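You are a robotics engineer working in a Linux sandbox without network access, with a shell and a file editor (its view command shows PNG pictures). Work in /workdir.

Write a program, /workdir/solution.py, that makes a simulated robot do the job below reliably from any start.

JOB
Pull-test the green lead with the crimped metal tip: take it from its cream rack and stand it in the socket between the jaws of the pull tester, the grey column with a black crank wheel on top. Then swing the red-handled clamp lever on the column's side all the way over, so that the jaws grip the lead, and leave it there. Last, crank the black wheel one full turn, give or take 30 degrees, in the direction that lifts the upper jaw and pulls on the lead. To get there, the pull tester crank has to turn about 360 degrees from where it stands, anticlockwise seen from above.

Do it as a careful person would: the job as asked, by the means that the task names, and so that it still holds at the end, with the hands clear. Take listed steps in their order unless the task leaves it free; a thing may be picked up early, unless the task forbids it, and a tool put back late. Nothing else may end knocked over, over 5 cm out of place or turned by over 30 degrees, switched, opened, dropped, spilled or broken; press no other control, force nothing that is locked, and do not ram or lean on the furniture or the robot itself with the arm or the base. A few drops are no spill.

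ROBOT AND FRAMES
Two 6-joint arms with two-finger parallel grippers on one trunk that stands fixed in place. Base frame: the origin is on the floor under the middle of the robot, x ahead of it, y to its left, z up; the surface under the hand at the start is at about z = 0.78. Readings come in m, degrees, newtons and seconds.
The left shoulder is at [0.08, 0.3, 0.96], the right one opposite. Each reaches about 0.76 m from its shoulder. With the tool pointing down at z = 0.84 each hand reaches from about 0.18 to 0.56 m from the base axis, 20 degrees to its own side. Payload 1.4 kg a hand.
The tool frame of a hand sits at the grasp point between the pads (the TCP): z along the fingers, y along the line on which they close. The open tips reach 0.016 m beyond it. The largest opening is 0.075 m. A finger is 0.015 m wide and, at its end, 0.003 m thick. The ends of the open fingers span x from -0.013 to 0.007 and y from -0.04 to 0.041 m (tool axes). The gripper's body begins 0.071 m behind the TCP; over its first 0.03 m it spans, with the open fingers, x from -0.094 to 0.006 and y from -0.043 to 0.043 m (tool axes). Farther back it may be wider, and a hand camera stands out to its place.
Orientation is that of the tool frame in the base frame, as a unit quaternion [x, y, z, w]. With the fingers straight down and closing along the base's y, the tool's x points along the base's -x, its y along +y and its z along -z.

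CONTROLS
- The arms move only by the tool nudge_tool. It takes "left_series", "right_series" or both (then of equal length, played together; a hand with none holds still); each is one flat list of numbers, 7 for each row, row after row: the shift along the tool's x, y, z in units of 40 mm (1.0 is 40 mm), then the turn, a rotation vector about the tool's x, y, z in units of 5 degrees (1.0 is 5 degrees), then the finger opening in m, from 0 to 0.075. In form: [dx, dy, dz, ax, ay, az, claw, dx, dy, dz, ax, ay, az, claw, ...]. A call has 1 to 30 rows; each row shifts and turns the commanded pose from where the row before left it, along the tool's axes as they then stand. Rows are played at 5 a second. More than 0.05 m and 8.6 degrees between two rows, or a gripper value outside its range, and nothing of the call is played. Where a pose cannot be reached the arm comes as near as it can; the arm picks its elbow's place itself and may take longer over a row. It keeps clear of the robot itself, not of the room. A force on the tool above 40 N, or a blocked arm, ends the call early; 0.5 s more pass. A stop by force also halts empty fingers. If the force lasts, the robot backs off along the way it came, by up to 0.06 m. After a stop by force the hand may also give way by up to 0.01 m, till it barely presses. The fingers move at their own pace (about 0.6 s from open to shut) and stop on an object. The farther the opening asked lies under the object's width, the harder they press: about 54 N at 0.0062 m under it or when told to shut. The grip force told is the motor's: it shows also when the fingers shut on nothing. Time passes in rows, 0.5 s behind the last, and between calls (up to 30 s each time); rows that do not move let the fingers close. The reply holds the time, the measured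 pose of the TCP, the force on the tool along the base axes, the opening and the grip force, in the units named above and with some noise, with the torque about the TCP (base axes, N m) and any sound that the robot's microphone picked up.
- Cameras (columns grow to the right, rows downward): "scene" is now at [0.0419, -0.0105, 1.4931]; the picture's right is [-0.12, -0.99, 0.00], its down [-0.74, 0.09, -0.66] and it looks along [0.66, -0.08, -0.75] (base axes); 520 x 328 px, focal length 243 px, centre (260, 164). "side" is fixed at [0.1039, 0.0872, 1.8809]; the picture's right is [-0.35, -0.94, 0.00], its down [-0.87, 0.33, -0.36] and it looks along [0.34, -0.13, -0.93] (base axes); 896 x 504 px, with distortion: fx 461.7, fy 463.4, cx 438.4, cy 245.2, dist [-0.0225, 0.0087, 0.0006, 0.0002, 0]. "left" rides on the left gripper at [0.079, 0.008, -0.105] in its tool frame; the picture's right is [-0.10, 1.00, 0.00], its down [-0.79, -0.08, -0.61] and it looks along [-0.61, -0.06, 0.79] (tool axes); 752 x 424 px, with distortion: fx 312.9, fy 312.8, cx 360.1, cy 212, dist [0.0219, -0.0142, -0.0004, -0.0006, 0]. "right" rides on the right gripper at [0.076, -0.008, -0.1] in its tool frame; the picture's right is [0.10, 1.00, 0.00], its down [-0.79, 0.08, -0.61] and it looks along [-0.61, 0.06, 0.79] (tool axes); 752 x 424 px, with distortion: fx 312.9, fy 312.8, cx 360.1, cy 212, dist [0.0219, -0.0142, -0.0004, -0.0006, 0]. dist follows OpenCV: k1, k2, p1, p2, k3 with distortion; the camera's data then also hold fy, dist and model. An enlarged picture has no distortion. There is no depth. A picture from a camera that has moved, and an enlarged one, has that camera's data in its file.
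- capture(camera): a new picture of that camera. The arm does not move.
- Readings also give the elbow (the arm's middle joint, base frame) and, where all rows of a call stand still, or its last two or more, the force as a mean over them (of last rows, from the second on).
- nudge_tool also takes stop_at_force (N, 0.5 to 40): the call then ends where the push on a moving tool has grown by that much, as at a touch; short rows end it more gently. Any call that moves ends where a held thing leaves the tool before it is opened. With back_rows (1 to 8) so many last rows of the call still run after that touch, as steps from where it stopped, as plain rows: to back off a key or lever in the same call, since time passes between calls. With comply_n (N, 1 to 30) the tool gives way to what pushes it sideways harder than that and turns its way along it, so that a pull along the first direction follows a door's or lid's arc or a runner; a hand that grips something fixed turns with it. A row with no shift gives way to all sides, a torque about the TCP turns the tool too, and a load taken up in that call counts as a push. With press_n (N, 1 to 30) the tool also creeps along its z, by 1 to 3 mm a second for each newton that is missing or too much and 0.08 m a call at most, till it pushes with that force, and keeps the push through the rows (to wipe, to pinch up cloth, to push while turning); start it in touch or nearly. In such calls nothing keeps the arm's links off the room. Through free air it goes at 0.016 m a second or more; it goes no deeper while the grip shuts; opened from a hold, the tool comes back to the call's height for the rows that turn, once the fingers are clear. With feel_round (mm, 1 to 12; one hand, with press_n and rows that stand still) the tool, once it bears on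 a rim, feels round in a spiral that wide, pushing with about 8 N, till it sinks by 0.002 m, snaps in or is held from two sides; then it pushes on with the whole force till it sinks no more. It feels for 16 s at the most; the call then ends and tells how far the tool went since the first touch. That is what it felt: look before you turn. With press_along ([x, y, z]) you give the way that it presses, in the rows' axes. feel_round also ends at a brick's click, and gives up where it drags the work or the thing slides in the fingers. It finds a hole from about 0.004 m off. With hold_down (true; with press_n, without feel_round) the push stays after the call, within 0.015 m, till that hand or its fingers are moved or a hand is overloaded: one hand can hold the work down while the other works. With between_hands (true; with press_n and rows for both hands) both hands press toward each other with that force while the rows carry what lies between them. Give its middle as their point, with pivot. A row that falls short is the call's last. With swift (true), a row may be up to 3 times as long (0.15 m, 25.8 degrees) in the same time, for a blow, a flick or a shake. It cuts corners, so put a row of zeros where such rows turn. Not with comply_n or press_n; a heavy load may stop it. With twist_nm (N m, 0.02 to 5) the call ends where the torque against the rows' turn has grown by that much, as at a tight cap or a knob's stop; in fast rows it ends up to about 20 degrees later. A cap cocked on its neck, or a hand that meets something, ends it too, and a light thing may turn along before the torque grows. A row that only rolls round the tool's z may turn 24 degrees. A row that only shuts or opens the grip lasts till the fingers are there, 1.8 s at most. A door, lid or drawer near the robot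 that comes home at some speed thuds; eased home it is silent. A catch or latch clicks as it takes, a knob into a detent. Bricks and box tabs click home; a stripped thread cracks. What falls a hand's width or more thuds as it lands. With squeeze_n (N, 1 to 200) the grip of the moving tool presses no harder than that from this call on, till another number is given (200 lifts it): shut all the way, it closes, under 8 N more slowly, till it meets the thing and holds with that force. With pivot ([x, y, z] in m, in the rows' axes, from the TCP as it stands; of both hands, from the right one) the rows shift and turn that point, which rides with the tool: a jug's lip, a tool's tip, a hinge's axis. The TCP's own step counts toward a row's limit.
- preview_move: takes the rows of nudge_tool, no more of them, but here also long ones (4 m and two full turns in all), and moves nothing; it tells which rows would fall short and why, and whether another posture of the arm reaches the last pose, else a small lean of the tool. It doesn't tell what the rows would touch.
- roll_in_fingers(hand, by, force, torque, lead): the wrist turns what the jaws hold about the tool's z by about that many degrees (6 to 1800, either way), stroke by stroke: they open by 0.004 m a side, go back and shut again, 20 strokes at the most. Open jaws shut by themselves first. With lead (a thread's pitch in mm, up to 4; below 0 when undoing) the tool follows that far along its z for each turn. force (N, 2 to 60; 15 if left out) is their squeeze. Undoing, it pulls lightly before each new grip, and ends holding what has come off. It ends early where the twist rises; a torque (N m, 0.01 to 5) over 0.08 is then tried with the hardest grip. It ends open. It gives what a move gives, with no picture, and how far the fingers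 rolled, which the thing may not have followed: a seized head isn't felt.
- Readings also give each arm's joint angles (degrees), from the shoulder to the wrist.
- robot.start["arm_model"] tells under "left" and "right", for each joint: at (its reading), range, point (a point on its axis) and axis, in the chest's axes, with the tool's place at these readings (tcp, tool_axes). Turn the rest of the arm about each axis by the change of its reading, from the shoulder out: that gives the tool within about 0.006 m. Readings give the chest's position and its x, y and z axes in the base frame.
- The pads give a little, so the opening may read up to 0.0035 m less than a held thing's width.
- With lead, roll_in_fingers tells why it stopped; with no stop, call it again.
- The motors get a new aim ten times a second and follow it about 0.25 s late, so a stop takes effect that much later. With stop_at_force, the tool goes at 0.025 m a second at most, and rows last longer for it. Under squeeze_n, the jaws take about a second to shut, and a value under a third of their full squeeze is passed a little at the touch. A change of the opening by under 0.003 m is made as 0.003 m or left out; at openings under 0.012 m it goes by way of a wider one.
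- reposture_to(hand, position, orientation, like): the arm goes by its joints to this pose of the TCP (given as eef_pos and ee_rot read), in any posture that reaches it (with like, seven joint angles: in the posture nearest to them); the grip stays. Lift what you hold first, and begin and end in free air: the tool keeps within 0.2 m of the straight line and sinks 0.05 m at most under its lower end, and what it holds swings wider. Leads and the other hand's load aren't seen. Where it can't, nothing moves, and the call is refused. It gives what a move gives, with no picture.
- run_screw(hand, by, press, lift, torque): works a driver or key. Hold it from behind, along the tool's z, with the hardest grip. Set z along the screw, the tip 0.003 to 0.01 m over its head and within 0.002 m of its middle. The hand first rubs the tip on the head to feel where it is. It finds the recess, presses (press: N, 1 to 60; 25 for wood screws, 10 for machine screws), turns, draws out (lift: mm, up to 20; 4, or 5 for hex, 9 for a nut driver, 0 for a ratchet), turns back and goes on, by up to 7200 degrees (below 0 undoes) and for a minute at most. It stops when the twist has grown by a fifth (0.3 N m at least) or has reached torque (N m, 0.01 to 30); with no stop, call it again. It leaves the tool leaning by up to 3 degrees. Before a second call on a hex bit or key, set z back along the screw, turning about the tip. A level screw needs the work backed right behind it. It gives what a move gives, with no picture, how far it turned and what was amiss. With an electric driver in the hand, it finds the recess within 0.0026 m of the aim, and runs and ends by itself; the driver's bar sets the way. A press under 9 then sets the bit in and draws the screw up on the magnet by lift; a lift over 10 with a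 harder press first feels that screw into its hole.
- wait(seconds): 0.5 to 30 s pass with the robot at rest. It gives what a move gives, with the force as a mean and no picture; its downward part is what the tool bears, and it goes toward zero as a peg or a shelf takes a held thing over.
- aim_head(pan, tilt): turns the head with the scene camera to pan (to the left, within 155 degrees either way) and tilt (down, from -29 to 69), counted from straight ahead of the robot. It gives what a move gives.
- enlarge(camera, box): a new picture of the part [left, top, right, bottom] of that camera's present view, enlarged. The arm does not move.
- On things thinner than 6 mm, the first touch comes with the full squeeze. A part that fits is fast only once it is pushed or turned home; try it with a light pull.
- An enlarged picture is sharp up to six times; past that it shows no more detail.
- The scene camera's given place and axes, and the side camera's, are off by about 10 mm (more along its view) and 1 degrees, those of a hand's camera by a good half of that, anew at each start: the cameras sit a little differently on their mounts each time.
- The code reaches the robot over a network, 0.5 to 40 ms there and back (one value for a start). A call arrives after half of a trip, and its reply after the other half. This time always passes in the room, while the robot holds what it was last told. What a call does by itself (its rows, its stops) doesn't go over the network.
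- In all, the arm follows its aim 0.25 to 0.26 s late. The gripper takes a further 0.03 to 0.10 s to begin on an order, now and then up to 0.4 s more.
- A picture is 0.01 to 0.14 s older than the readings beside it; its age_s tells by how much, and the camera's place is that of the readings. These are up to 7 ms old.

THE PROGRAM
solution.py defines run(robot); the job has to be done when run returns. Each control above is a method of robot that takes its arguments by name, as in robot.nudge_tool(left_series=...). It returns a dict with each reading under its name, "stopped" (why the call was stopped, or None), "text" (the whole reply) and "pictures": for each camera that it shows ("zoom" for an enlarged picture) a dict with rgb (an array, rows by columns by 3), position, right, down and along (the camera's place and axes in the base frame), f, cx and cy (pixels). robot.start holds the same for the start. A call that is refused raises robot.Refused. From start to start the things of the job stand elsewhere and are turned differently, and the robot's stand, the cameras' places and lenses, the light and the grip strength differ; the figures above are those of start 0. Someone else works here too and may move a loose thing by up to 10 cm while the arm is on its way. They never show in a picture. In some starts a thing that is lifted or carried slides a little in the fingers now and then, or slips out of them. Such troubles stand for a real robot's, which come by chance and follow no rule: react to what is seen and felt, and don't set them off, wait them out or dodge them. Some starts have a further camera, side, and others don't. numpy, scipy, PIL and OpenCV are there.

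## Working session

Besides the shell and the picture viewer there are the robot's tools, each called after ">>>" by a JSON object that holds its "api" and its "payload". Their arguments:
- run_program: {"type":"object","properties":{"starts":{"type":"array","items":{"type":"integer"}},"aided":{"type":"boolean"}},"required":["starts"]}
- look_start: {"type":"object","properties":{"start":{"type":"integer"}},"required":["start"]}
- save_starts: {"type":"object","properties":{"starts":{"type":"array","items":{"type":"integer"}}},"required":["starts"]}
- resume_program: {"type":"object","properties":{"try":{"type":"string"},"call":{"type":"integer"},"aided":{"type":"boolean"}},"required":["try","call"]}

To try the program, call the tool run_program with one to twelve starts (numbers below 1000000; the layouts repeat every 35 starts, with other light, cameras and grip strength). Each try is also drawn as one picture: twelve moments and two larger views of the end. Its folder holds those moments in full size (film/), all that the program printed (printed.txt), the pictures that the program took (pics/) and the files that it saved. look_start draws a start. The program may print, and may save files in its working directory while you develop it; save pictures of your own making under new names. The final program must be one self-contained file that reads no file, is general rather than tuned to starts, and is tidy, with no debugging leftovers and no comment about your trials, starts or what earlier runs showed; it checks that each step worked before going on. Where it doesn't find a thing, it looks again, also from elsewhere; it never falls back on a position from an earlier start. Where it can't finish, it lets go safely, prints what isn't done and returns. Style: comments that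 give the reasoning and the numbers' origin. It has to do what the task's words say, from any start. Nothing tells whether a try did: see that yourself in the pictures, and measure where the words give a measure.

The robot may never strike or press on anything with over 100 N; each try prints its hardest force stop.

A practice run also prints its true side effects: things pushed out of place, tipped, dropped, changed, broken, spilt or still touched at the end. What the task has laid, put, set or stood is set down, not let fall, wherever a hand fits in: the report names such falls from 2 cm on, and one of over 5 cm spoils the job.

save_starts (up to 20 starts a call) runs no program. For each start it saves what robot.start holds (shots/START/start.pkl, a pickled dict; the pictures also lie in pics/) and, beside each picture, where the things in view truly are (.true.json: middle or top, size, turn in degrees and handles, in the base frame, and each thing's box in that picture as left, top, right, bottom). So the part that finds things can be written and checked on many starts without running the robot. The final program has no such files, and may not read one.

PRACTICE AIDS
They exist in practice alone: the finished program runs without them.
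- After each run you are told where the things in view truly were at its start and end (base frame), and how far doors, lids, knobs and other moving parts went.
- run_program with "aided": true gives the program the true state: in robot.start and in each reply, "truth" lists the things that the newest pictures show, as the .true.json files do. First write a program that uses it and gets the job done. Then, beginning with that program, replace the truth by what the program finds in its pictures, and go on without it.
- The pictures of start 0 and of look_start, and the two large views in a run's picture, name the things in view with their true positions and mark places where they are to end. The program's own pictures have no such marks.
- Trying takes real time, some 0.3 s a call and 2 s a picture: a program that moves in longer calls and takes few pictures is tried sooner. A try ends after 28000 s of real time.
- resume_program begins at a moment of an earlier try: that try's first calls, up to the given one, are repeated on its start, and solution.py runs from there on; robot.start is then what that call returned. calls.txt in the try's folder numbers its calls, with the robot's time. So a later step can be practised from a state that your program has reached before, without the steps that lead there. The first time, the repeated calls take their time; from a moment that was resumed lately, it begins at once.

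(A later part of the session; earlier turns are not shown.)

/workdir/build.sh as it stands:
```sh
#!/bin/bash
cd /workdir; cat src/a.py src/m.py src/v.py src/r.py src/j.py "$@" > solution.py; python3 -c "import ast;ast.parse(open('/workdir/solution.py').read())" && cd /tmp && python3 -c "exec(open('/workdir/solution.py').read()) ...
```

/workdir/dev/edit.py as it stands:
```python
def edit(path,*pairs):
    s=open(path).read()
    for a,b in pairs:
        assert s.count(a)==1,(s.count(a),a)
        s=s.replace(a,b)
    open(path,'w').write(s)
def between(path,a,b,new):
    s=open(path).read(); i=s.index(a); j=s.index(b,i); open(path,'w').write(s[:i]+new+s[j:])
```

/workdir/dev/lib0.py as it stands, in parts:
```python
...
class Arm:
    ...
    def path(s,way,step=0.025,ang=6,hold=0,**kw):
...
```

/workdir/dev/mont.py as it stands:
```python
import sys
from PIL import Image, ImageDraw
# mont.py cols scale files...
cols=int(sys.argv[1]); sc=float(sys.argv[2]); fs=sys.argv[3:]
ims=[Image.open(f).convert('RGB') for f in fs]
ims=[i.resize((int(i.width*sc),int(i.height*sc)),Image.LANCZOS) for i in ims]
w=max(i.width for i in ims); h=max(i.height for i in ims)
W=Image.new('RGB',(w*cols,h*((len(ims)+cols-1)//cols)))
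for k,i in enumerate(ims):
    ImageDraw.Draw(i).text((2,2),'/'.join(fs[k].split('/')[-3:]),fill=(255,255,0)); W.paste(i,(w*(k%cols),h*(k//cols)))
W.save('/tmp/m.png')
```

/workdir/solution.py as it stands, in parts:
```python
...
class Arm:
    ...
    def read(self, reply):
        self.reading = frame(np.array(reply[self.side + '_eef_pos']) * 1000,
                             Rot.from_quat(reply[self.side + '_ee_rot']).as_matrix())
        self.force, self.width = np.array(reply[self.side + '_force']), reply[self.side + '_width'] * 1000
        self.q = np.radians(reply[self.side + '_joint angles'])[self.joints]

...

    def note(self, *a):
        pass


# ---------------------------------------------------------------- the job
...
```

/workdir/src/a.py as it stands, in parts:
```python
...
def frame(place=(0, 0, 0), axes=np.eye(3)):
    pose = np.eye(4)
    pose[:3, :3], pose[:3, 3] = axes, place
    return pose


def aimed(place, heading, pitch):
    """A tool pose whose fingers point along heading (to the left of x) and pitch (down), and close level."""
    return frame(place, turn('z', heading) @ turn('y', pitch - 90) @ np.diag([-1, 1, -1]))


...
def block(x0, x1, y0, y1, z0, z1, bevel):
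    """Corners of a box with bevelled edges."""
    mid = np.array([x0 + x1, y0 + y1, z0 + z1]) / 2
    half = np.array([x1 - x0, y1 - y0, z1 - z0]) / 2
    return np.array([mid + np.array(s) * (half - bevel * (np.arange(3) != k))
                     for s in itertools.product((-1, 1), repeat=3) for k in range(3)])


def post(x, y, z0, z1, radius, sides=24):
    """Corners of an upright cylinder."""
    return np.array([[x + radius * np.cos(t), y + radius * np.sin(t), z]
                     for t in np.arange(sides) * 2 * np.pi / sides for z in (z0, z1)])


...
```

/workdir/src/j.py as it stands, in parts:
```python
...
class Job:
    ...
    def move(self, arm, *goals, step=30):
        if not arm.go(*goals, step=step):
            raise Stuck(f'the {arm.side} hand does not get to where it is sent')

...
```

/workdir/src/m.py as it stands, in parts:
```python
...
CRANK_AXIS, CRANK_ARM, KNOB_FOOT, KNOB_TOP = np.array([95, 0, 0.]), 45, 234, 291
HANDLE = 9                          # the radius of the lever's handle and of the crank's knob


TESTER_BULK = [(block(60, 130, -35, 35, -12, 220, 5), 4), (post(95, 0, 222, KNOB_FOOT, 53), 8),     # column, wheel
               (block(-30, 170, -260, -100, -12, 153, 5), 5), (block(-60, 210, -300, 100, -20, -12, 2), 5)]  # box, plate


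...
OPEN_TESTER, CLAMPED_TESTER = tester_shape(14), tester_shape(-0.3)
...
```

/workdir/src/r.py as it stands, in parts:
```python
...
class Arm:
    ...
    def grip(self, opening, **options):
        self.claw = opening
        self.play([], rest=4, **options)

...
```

```bash
cd /workdir && cat > final.py <<'E'
import re
s=''.join(open(f'/workdir/src/{n}.py').read() for n in 'amvrj')
s=s.replace('''
    def note(self, *a):
        pass
''','')
s=''.join(l for l in s.splitlines(True) if not re.match(r'\s*(self|arm)\.note\(',l))
s=re.sub(r'\n{4,}','\n\n\n',s).rstrip()+'\n'
assert 'note' not in s
open('/workdir/solution.py','w').write(s)
for i,l in enumerate(s.splitlines(),1):
    if len(l)>120: print('long',i,len(l),l[:60])
print(len(s.splitlines()),'lines')
E
python3 final.py; python3 -m pyflakes solution.py 2>&1 | head; python3 -m pycodestyle --max-line-length=120 solution.py 2>&1 | head; sed -n '/^# -* the job/,$p' solution.py
```

```text
long 313 121                (block(-30, 170, -260, -100, -12, 153, 5), 5)
1027 lines
python3.13: No module named pyflakes
python3.13: No module named pycodestyle
# ---------------------------------------------------------------- the job

class Job:
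    """The left hand does the work; the right one lends its camera for a second view of the lead."""
    # Least share of edge samples that a true fit puts on edges; false fits get about half of what true ones do.
    LEAST = {RACK: 0.27, OPEN_TESTER: 0.19, CLAMPED_TESTER: 0.19, FAR_RACK: 0.34, FAR_TESTER: 0.25}
    HEAD_AIMS = ((0, 57), (20, 62), (-20, 62), (0, 45))     # the first shows the bench from its edge to its back

    def __init__(self, robot):
        self.robot = robot
        self.left, self.right = (Arm(robot.start, side, self.call) for side in ('left', 'right'))
        self.tester = self.rack = self.pocket = None
        self.jaws = OPEN_TESTER
        self.hold = None            # the lead's foot and axis (z) in the left tool's frame, while it is held

    def call(self, control, **arguments):
        reply = getattr(self.robot, control)(**arguments)
        self.left.read(reply)
        self.right.read(reply)
        return reply

    def move(self, arm, *goals, step=30):
        if not arm.go(*goals, step=step):
            raise Stuck(f'the {arm.side} hand does not get to where it is sent')

    def park(self):
        """Both hands to their ready places: up and back first, since all that stands tall is ahead of them."""
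        for arm in (self.right, self.left):
            if norm(gap(arm.pose, arm.ready)[:3]) > 30:
                back = arm.pose.copy()
                back[0, 3] -= np.clip(back[0, 3] - arm.ready[0, 3], 0, 90)
                back[2, 3] = max(back[2, 3], arm.ready[2, 3])
                arm.go(back, arm.ready)

    # ---- looking

    def picture(self, camera):
        return View(self.robot.capture(camera=camera)['pictures'][camera])

    def zoom(self, camera, fit, point, times):
        """A Fit carried over to an enlarged picture round a point."""
        half = fit.view.size / 2 / times
        middle = np.clip(fit.pixel(point), half + 0.01, fit.view.size - half - 0.01)
        reply = self.robot.enlarge(camera=camera, box=np.r_[middle - half, middle + half].tolist())
        view = View(reply['pictures']['zoom'])
        return Fit(view, fit.shape, fit.camera @ inv(fit.view.pose) @ view.pose)

    def calibrate(self, arm):
        """A hand's camera sits a little off its told place; the open fingers in its picture tell where."""
        view = View(self.robot.start['pictures'][arm.side])
        fit = find(view, Fingers(arm.claw), arm.told_mount, 0.1, (-1.5, 0, 1.5), (0.93, 0.96, 1, 1.04, 1.08))
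        if fit.score > 0.3:
            arm.mount = fit.camera

    def survey(self, rough, fine, height, period, yaws, allowed=lambda pose: True):
        """Poses of a thing, as the head camera finds them and an enlarged picture bears them out."""
        for pan, tilt in self.HEAD_AIMS:
            self.call('aim_head', pan=pan, tilt=tilt)
            view = self.picture('scene')
            for pose in candidates(view, rough, height, period, yaws, allowed):
                close = self.zoom('scene', Fit(view, fine, inv(pose) @ view.pose), fine.centre, 2.5)
                fit = find(close.view, fine, close.camera, 0.03)
                if fit.score > self.LEAST[fine]:
                    yield on_bench(fit, fit.view.pose, height, period), fit

    def survey_tester(self, about=0):
        """The tester's pose and its crank's and lever's angles, as the head camera sees them."""
        for pose, fit in self.survey(FAR_TESTER, FAR_TESTER, BENCH + FLOOR, 360, range(-40, 41, 8)):
            knob = knob_place(fit, about, 180)
            if knob is not None:
                return pose, knob[0], lever_angle(fit)
        raise Stuck('the head camera does not find the pull tester and its crank')

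    def glance(self, arm, shape, pose):
        """A hand's picture, with its camera where the last look and the moves since have put it."""
        view = self.picture(arm.side)
        arm.reading = view.pose @ inv(arm.told_mount)       # the arm may have crept since its last reply
        return Fit(view, shape, inv(pose) @ arm.pose @ arm.mount)

    def look(self, arm, shape, pose):
        """Find a thing near a pose in a hand's picture, and in a second one farther round it; None if it isn't seen."""
        for search in ((0.17, (-4, 0, 4), (0.93, 1, 1.07)), (0.35, (-9, -3, 3, 9), (0.8, 0.9, 1, 1.1, 1.2))):
            guess = self.glance(arm, shape, pose)
            fit = find(guess.view, shape, guess.camera, *search)
            if fit.score > self.LEAST[shape]:
                return fit
        return None

    def look_at_tester(self, arm):
        """Correct a hand's pose by the tester. That is bolted down, so a failed look is tried from farther back."""
        for _ in range(3):
            fit = self.look(arm, self.jaws, self.tester)
            if fit:
                arm.correct(self.tester @ fit.camera @ inv(arm.mount))
                return fit
            arm.shift(self.tester[:3, :3] @ [-8, 0, 12], step=8)
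        raise Stuck(f'the {arm.side} camera does not find the tester')

    def look_at_rack(self):
        """The rack is loose, so it is put where it is seen; its level corrects the left hand's height and slant."""
        arm = self.left
        fit = self.look(arm, RACK, self.rack)
        if fit:
            self.rack = on_bench(fit, arm.pose @ arm.mount, BENCH, 360)
            arm.correct(self.rack @ fit.camera @ inv(arm.mount))
        return fit

    def find_tester(self):
        arm = self.left
        self.calibrate(arm)
        self.calibrate(self.right)
        self.tester, self.crank_start, _ = self.survey_tester()
        # Head camera and arm disagree by up to 45 mm, so the hand first looks from where nothing is that near.
        arm.claw = 24
        self.move(arm, arm.ready, self.tester @ aimed([-110, 20, 230], -10, 55))
        self.look_at_tester(arm)
        # One slant serves rack and socket: the steepest that is in reach, since the hand's camera hangs under the
        # fingers and has to clear the rack's other leads. Beyond 48 the gripper's body nears the crank wheel.
        for self.pitch, self.heading in ((48, 0), (46, 0), (44, -5), (42, -10), (40, -15), (38, -25), (35, -30)):
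            goal = self.tester @ aimed([0, 0, 185], self.heading, self.pitch)
            if np.degrees(norm(gap(goal, arm.in_reach(goal))[3:])) < 0.5:
                break

    # ---- taking the lead

    def holding(self):
        """Shut on the blade the pads give, but stay more than half a millimetre apart; on nothing they meet."""
        return self.hold is not None and self.left.width > 0.3

    def green_top(self, fit):
        """The pocket of the green crimped lead and the top of its blade, in the rack's frame; None if not there."""
        for pocket in POCKETS:
            foot, neck, share = trace(fit, RACK_BLOCK, pocket, pocket + [0, 0, SLEEVE], 9)
            point = collar(fit, foot, neck, 12) if share > 0.5 else None
            if point is not None:
                # The collar's height is known, so its line of sight tells how the lead leans in depth, too.
                ray = point - fit.eye
                neck = fit.eye + ray * (pocket[2] + SLEEVE - fit.eye[2]) / ray[2]
                if np.abs(neck - pocket)[:2].max() < 9:     # a pocket lets it lean by 7; a bare lead's sleeve is longer
                    return pocket, pocket + unit(neck - pocket) * LENGTH
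        return None

    def pinch_in_rack(self):
        """Pinch the green lead's blade; False if the rack isn't here or doesn't hold that lead."""
        arm = self.left

        def over(point, pitch=self.pitch):
            return aimed(carry(self.rack, point), np.clip(bearing(self.rack[:3, 0]), -30, 30), pitch) @ frame(-TIP)

        def off():
            return carry(inv(self.rack) @ arm.pose, TIP) - top

        arm.claw = 24               # 11 mm of room a side, and short of the neighbours 40 mm away
        goals = [over([-30, 0, 170], 70)]       # steep, to have the whole rack in view
        for _ in range(6):
            fit = arm.go(*goals, step=20) and self.look_at_rack()
            found = fit and self.green_top(fit)
            if not found:
                return False
            self.pocket, top = found
            if (np.abs(off()) < [9, 9, 25]).all():
                # The flats of the blade keep the lead from rocking; a short hold lets it go deep in the socket.
                arm.lower(TIP, carry(self.rack, top - [0, 0, 9]))
                if self.look_at_rack() and (np.abs(off() + [0, 0, 9]) < [4, 5, 3]).all():
                    arm.grip(0)
                    self.look_at_rack()
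                    upright = turn('z', bearing(arm.pose[:3, 2]))
                    self.hold = inv(arm.pose) @ frame(carry(self.rack, self.pocket), upright)
                    return True
                arm.shift([0, 0, 30])
            goals = [over(top + [0, 0, 30]), over(top + [0, 0, 16])]
        return False

    def take(self):
        def allowed(pose):          # clear of the tester's plate, and not before the neighbouring machines
            x, y, _ = carry(inv(self.tester), pose[:3, 3])
            return x < -70 and abs(y) < 350

        for _ in range(2):
            self.park()
            for self.rack, _ in self.survey(RACK_BLOCK, FAR_RACK, BENCH, 180, range(-90, 90, 9), allowed):
                if self.pinch_in_rack():
                    return
                self.park()
        raise Stuck('the green crimped lead is not found')

    def put_back(self):
        """Return a lead that is still held to its pocket."""
        arm = self.left

        def at(place):
            return self.rack @ frame(self.pocket + place) @ inv(self.hold)

        def lower(place, *how):
            return arm.lower(self.hold[:3, 3], carry(self.rack, self.pocket + place), *how)[2] > -5

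        self.right.go(self.right.ready)     # it has been looking on from over the rack
        arm.shift([0, 0, max(at([0, 0, 80])[2, 3] - arm.pose[2, 3], 0)], step=8)
        arm.shift(self.tester[:3, 0] * -35, step=8)
        arm.go(at([35, 0, 80]), at([0, 0, 80]), step=15)
        self.look_at_rack()
        # The pocket is 40 deep and leaves 1.7 mm of play a side, so aims 2.5 apart leave no gap.
        for x, y in ((-1.5, 0), (-4, 0), (1, 0), (-2.5, -2.5), (-2.5, 2.5), (-6.5, 0)):
            arm.go(at([x, y, 66]), step=8)
            lower([x, y, 50])
            self.look_at_rack()
            if lower([x, y, 30], 2.5, 7):
                lower([0, 0, 4])
                break
        arm.grip(24)
        arm.shift([0, 0, 50])

    # ---- standing it in the socket

    def held_line(self):
        return carry(inv(self.tester) @ self.left.pose @ self.hold, [[0, 0, 0], [0, 0, SLEEVE]])

    def measure_hold(self, reach):
        """Where the lead sits in the fingers: its line from both hands' cameras, its height from the collar."""
        fits = [self.look_at_tester(self.left)]
        foot, neck = self.held_line()
        fits.append(self.zoom('right', self.look_at_tester(self.right), (foot + neck) / 2, 2))
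        normals, levels = [], []
        for fit in fits:
            a, b, share = trace(fit, self.jaws, foot, neck, reach)
            if share < 0.5:
                raise Stuck('the lead is not seen under the fingers')
            normals.append(unit(np.cross(a - fit.eye, b - fit.eye)))
            levels.append(normals[-1] @ fit.eye)
        foot, neck = (np.linalg.solve(normals + [[0, 0, 1]], levels + [point[2]]) for point in (foot, neck))
        up, point = unit(neck - foot), collar(fits[0], foot, neck, 12)
        foot = (neck if point is None else point) - SLEEVE * up
        side = unit(np.cross((inv(self.tester) @ self.left.pose @ self.hold)[:3, 1], up))
        self.hold = inv(self.left.pose) @ self.tester @ frame(foot, np.c_[side, np.cross(up, side), up])
        return foot

    def with_foot_at(self, place, lean=0):
        return self.tester @ frame(place, turn('x', -lean) @ turn('z', self.heading)) @ inv(self.hold)

    def lower_foot(self, place, *how):
        return self.left.lower(self.hold[:3, 3], carry(self.tester, place), *how)

    def standing(self):
        """Whether the green lead stands between the jaws; it is looked at from two sides before the answer is no."""
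        for place, heading in (([-45, 0, 177], self.heading), ([-55, 20, 170], self.heading - 15)):
            self.move(self.left, self.tester @ aimed(place, heading, self.pitch))
            fit = self.look_at_tester(self.left)
            foot, neck, share = trace(fit, self.jaws, np.zeros(3), np.array([0, 0, SLEEVE]), 10)
            point = collar(fit, foot, neck, 25)
            # The collar's height tells that the foot is on the socket's floor; shut jaws hide it.
            if share > 0.5 and (self.jaws is CLAMPED_TESTER or point is not None and abs(point[2] - SLEEVE) < 8):
                return True
        return False

    def stand(self):
        arm = self.left
        # Out of its pocket, which is 40 deep, and out of the row before any move along it.
        if not (arm.shift([0, 0, 70], step=10) and arm.shift(self.rack[:3, 0] * 35 + [0, 0, 10]) and self.holding()):
            raise Stuck('the lead has not come along with the fingers')
        # The lead goes into the middle of the open jaws from the front, its foot 23 over the socket's rim.
        self.move(arm, self.with_foot_at([-70, 4.5, 70]))
        self.look_at_tester(arm)
        self.move(arm, self.with_foot_at([-45, 4.5, 68]))
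        # The right camera looks across the left one's line of sight, from over the tester's box.
        self.move(self.right, self.right.ready, self.tester @ aimed([-120, -150, 210], 60, 50))
        self.measure_hold(25)
        # At each step down the wrist sets off before the elbow and swings the foot forward, so the aim is short of
        # the hole's middle. If the foot lands on the rim, it is lifted and the aim varied.
        for x, y in 2 * [(-1.5, 0), (-2.5, 0), (-1.5, -1), (-1, 0.5)]:
            # Leaning 1.5 degrees to the left keeps the lead's top off the fixed jaws, which flank the hole.
            self.move(arm, self.with_foot_at([x, 2, 72], 1.5), step=8)
            self.look_at_tester(arm)
            self.lower_foot([x, y, RIM + 10])
            self.measure_hold(8)
            self.lower_foot([x, y, RIM - 9], 2.5, 7)
            foot = self.measure_hold(8)
            if foot[2] < RIM - 4 and np.abs(foot[:2]).max() < 4.5:
                break
        else:
            raise Stuck('the lead does not go into the socket')
        # Down till the fingers are just over the upper jaws; the socket guides the last centimetre.
        self.lower_foot([-1, 0, max(JAW_TOP + 2 - carry(inv(self.hold), TIP)[2], 2)])
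        arm.grip(16)
        self.hold = None
        arm.shift(self.tester[:3, :3] @ [-30, 0, 40], step=15)

    def load(self):
        """After a slip or a miss the hands start afresh: the lead may then be in the socket, or in the rack."""
        self.find_tester()
        for _ in range(3):
            self.take()
            try:
                self.stand()
            except Stuck as trouble:
                print(f'Starting afresh, as {trouble}.')
                self.withdraw()
            if self.standing():
                self.move(self.right, self.right.ready)
                return
        raise Stuck('the lead does not come to stand between the jaws')

    # ---- the lever

    def throw_lever(self):
        arm, angle = self.left, 0

        def grasp(angle, up=0):
            # The fingers point about along the handle, toward its pivot, and so close along the way that it goes.
            place = round_about(LEVER_PIVOT + [0, 0, 3 + up], LEVER_OPEN + angle, 68)
            return self.tester @ aimed(place, -60 + 50 * angle / LEVER_SWING, 45)

        for force in (24, 30, 30):      # a lever may need 25 N; only a second try goes beyond that
            arm.claw = 40
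            self.move(arm, grasp(angle, 70), grasp(angle, 30))
            self.look_at_tester(arm)
            arm.lower(np.zeros(3), grasp(angle)[:3, 3], 8)
            self.look_at_tester(arm)
            arm.grip(0)
            reached = arm.drive(grasp, angle, LEVER_SWING + 10, 7, force)       # past its stop, to be sure to get there
            arm.grip(36)
            arm.shift([0, 0, 60], step=15)
            self.jaws = CLAMPED_TESTER if reached > LEVER_SWING / 2 else OPEN_TESTER
            fit = self.look_at_tester(arm)
            seen = lever_angle(fit)
            angle = reached if seen is None else seen
            if angle > LEVER_SWING - 5:
                break
        else:
            raise Stuck('the lever does not go all the way over')
        if not self.standing():
            raise Stuck('the lead is not seen in the shut jaws')

    # ---- the crank

    def stroke(self, arm, heading, angle, end, approach):
        """Take the knob from angle to end, let go, and give the angle at which it is then seen."""
        middle = (angle + end) / 2
        # The knob is fixed in the wheel, so the hand swings with it. On the far side the fingertips hold it,
        # which spares 8 mm of reach.
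        short = 8 * np.cos(np.radians(middle + bearing(self.tester[:3, 0]) - heading))

        def grasp(angle):
            place = carry(self.tester, round_about(CRANK_AXIS + [0, 0, KNOB_TOP - 16], angle, CRANK_ARM))
            return aimed(place, heading + 0.8 * np.clip(angle - middle, -25, 25), 20) @ frame([0, 0, -short])

        goal = arm.in_reach(grasp(angle))
        self.move(arm, *[goal @ frame([0, 0, -35])] * approach, goal, step=10)
        arm.settle(goal, 5)
        arm.grip(0, squeeze_n=25)
        angle = arm.drive(grasp, angle, end, 12)
        arm.grip(50)
        knob = knob_place(self.glance(arm, self.jaws, self.tester), angle, 35, 8)
        if knob is None:            # the wheel can hide it from a low hand; the hand's own angle has to do then
            return angle
        arm.offset -= self.tester[:3, :3] @ round_about(0, knob[0], knob[1] - CRANK_ARM)    # it is on its circle
        return knob[0]

    def crank(self):
        """Strokes of some 45 degrees, as far as the wrist can swing; the head camera has the last word."""
        angle, end = self.crank_start, self.crank_start + 360
        hub = carry(self.tester, CRANK_AXIS + [0, 0, KNOB_TOP])
        arm = min(self.left, self.right, key=lambda arm: norm(hub - arm.points[0]))
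        heading = bearing(hub - arm.points[0])      # straight from the shoulder, as the knob is near the reach's end
        if arm is self.right:
            self.park()
        for _ in range(5):
            arm.claw = 50
            self.move(arm, aimed(round_about(hub - [0, 0, 40], heading, -140), heading, 32),
                      aimed(round_about(hub - [0, 0, 10], heading, -105), heading, 28))
            self.look_at_tester(arm)
            for count in range(12):
                before, rest = angle, end - angle
                # A stroke falls some 4 degrees short of its aim, as the fingers and the arm give.
                aim = angle + 4 * np.sign(rest) + rest / np.ceil(abs(rest) / 46)
                angle = self.stroke(arm, heading, angle, aim, approach=count == 0)
                if (end - angle) * np.sign(rest) < 8 or abs(angle - before) < 10:
                    break
            arm.shift(arm.pose[:3, 2] * -40, step=15)
            self.park()
            _, angle, lever = self.survey_tester(angle)
            if lever is not None and lever < LEVER_SWING - 8:
                raise Stuck('the lever has not stayed over')
            if abs(end - angle) < 15:       # half of what the job allows
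                return
        raise Stuck(f'the crank has turned by {angle - self.crank_start:.0f} degrees')

    def withdraw(self):
        """After a failure: leave nothing in the hands, and get them clear."""
        if self.holding():
            self.put_back()
        self.hold = None
        self.left.grip(max(self.left.claw, 24))
        self.park()


def run(robot):
    job = Job(robot)
    steps = [(job.load, 'the lead is not in the socket'), (job.throw_lever, 'the lever is not over'),
             (job.crank, 'the crank has not made its one turn')]
    try:
        while steps:
            steps[0][0]()
            steps.pop(0)
        print('Done: the lead is clamped in the tester, and the crank has made one turn.')
    except (Stuck, robot.Refused) as trouble:
        print(f'Not done ({trouble}):', '; '.join(missing for _, missing in steps))
        try:
            job.withdraw()
        except robot.Refused as refusal:
            print('The hands could not be withdrawn:', refusal)
```

```bash
cd /workdir && grep -h "stands\|lever [0-9]" runs/025_start{0,16,19}/log.txt | cut -c1-120; ls runs/025_start19/pics | tail -6; ls runs/025_start0/pics | tail -4
```

```text
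2 head: crank (-90.00 45.00) lever 0.00 
64 stands [ 0.5 11.7  0.4] [-0.2 -8.8 98.4] 0.00 None 
67 stands [3.3 9.5 0. ] [-2.1 -6.  98.4] 0.00 None 
186 stands [1.1 9.9 0.4] [ -1.1 -11.5  98.2] 0.00 None 
188 stands [-1.9 -5.2 -0.1] [-2.2 -6.7 98.6] 0.00 None 
278 stands [-0.1 -1.8 -0. ] [ 0.4  7.1 98.5] 1.00 [ 0.4  7.2 99.6] 
334 lever 64 70.00 
337 stands [-0.2 -2.7 -0. ] [-0.1 -2.1 98.5] 0.48 None 
340 stands [-0.6 -1.6 -0. ] [-0.5 -1.4 98.5] 1.00 None 
2 head: crank (-91.00 45.00) lever 0.00 
60 stands [-0.4 -5.  -0. ] [-0.4 -5.1 98.5] 0.00 None 
63 stands [ 1.4  4.8 -0.3] [-2.  -6.  98.6] 0.00 None 
203 stands [-0.1 -2.5  0. ] [-0.3 -5.3 98.5] 0.00 None 
206 stands [-3.1 -9.3 -0. ] [-1.8 -5.5 98.5] 0.00 None 
292 stands [-0.  -0.4  0. ] [-0.1 -1.8 98.5] 0.98 [-0.1 -1.8 96.4] 
349 lever 70 70.00 
351 stands [-0.2 -2.8 -0. ] [-0.1 -2.8 98.5] 0.98 [-0.1 -2.8 95.7] 
56 stands [-0.3 -1.   0. ] [-0.7 -2.6 98.5] 0.00 None 
59 stands [-0.4 -0.8 -0. ] [-1.5 -3.  98.5] 0.06 None 
174 stands [1.9 6.8 0.1] [-1.1 -4.  98.5] 0.00 None 
178 stands [3.1 5.9 0. ] [-1.6 -3.  98.5] 0.06 None 
262 stands [0.2 1.  0. ] [ 1.1  4.6 98.5] 0.98 [ 1.1  4.6 99.5] 
309 lever 72 70.00 
312 stands [-0.5 -2.3 -0. ] [-0.3 -1.6 98.5] 0.91 None 
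218_left.json
218_left.png
239_left.json
239_left.png
241_left.json
241_left.png
259_left.json
259_left.png
262_left.json
262_left.png
```

```bash
cd /workdir && ls runs/025_start0/pics | tail -8; python3 dev/mont.py 2 0.8 $(ls runs/025_start0/pics/*_left.png | tail -3) $(ls runs/025_start19/pics/*_left.png | tail -1)
```

```text
230_left.json
230_left.png
257_left.json
257_left.png
259_left.json
259_left.png
262_left.json
262_left.png
```

View /tmp/m.png

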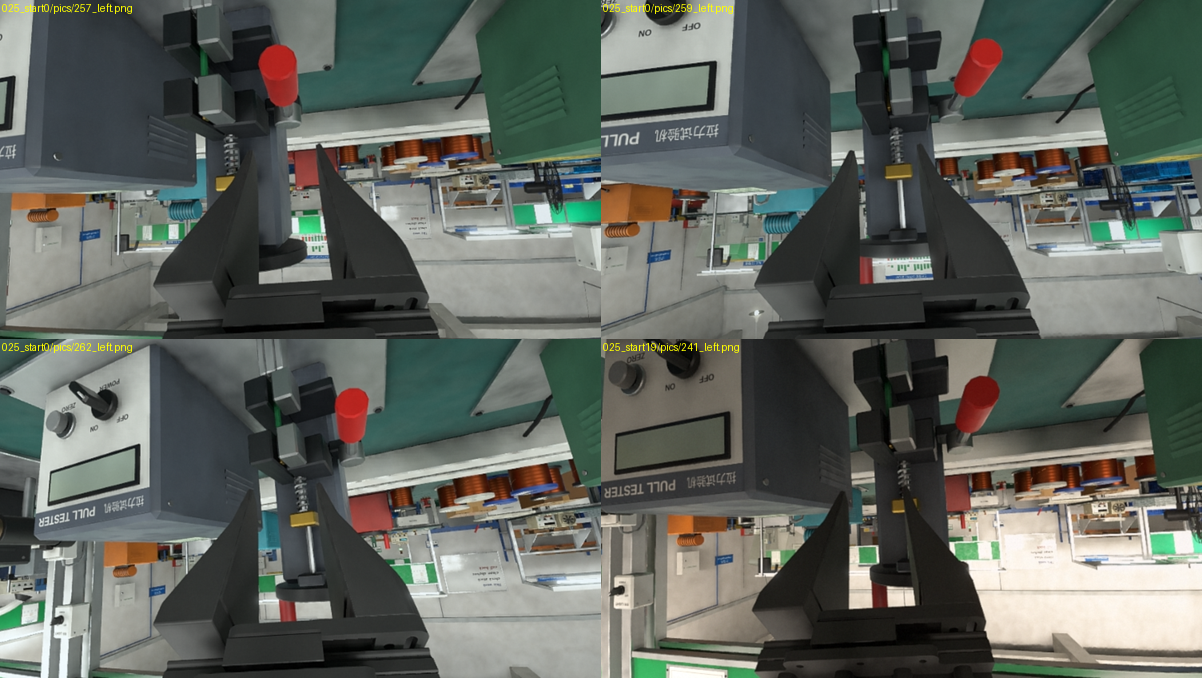

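```bash
cd /workdir && python3 - <<'E'
import sys; sys.path.insert(0,'dev')
from edit import *
J='src/j.py'
edit(J,('''        for place, heading in (([-45, 0, 177], self.heading), ([-55, 20, 170], self.heading - 15)):
            self.move(self.left, self.tester @ aimed(place, heading, self.pitch))
''','''        for left in (0, 45):
            self.move(self.left, self.tester @ aimed([-45, left, 177], self.heading, self.pitch))
'''),
("            if share > 0.5 and (self.jaws is","            if share > 0.4 and (self.jaws is"),
("        # Head camera and arm disagree by up to 45 mm, so the hand first looks from where nothing is that near.\n",
 "        # The errors of head camera and arm can add up to 45 mm, so the hand first looks from where nothing is so near.\n"),
("    # Least share of edge samples that a true fit puts on edges; false fits get about half of what true ones do.\n",
 "    # Least share of a shape's edge samples that must lie on the picture's edges: about two thirds of what a true\n"
 "    # fit gives, as edges between like shades don't show, and above what chance gives.\n"),
("        self.tester = self.rack = self.pocket = None\n        self.jaws = OPEN_TESTER\n",
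 "        self.tester = self.rack = None          # their poses in the base frame, as seen\n"
 "        self.pocket = self.crank_start = None   # where the green lead and the crank stood\n"
 "        self.pitch = self.heading = None        # the left hand's slant with the lead\n"
 "        self.jaws = OPEN_TESTER\n"),
("        self.hold = None            # the lead's foot","        self.hold = None                        # the lead's foot"),
('''        self.move(arm, *[goal @ frame([0, 0, -35])] * approach, goal, step=10)
''','''        way = [goal @ frame([0, 0, -35]), goal] if first else [goal]
        self.move(arm, *way, step=10)
'''),
("def stroke(self, arm, heading, angle, end, approach):","def stroke(self, arm, heading, angle, end, first):"),
("aim, approach=count == 0)","aim, first=count == 0)"),
("        arm.grip(0, squeeze_n=25)\n","        arm.grip(0, squeeze_n=25)       # half the full grip, so that the knob can turn a little between the pads\n"),
)
edit('src/m.py',('''TESTER_BULK = [(block(60, 130, -35, 35, -12, 220, 5), 4), (post(95, 0, 222, KNOB_FOOT, 53), 8),     # column, wheel
               (block(-30, 170, -260, -100, -12, 153, 5), 5), (block(-60, 210, -300, 100, -20, -12, 2), 5)]  # box, plate
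''','''TESTER_BULK = [(block(60, 130, -35, 35, -12, 220, 5), 4),           # column
               (post(95, 0, 222, KNOB_FOOT, 53), 8),                # wheel
               (block(-30, 170, -260, -100, -12, 153, 5), 5),       # box with the display
               (block(-60, 210, -300, 100, -20, -12, 2), 5)]        # base plate
'''),("HANDLE = 9                          # the radius of the lever's handle and of the crank's knob\n\n\n","HANDLE = 9                          # the radius of the lever's handle and of the crank's knob\n"))
E
python3 final.py; ./build.sh dev/dbg.py && echo ok
python3 - <<'E'
import random
random.seed(5)
res=[20,21,26,27,33,34,20,21,26,33,34,19,17,24,8,31,23,9]
print([r+35*random.randint(3,28000) for r in res])
E
```

```text
long 634 121         self.hold = None                        # the lead's
1031 lines
ok
[714510, 293076, 850841, 411312, 912098, 791979, 965215, 848666, 747906, 608018, 33389, 963884, 534117, 890039, 285713, 744411, 59593, 179979]
```

```bash
cd /workdir && sed -i "s/# the lead's foot and axis (z) in the left tool's frame, while it is held/# a held lead's foot and axis (z), in the left tool's frame/" src/j.py && python3 final.py && ./build.sh dev/dbg.py
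```

```text
1031 lines
```

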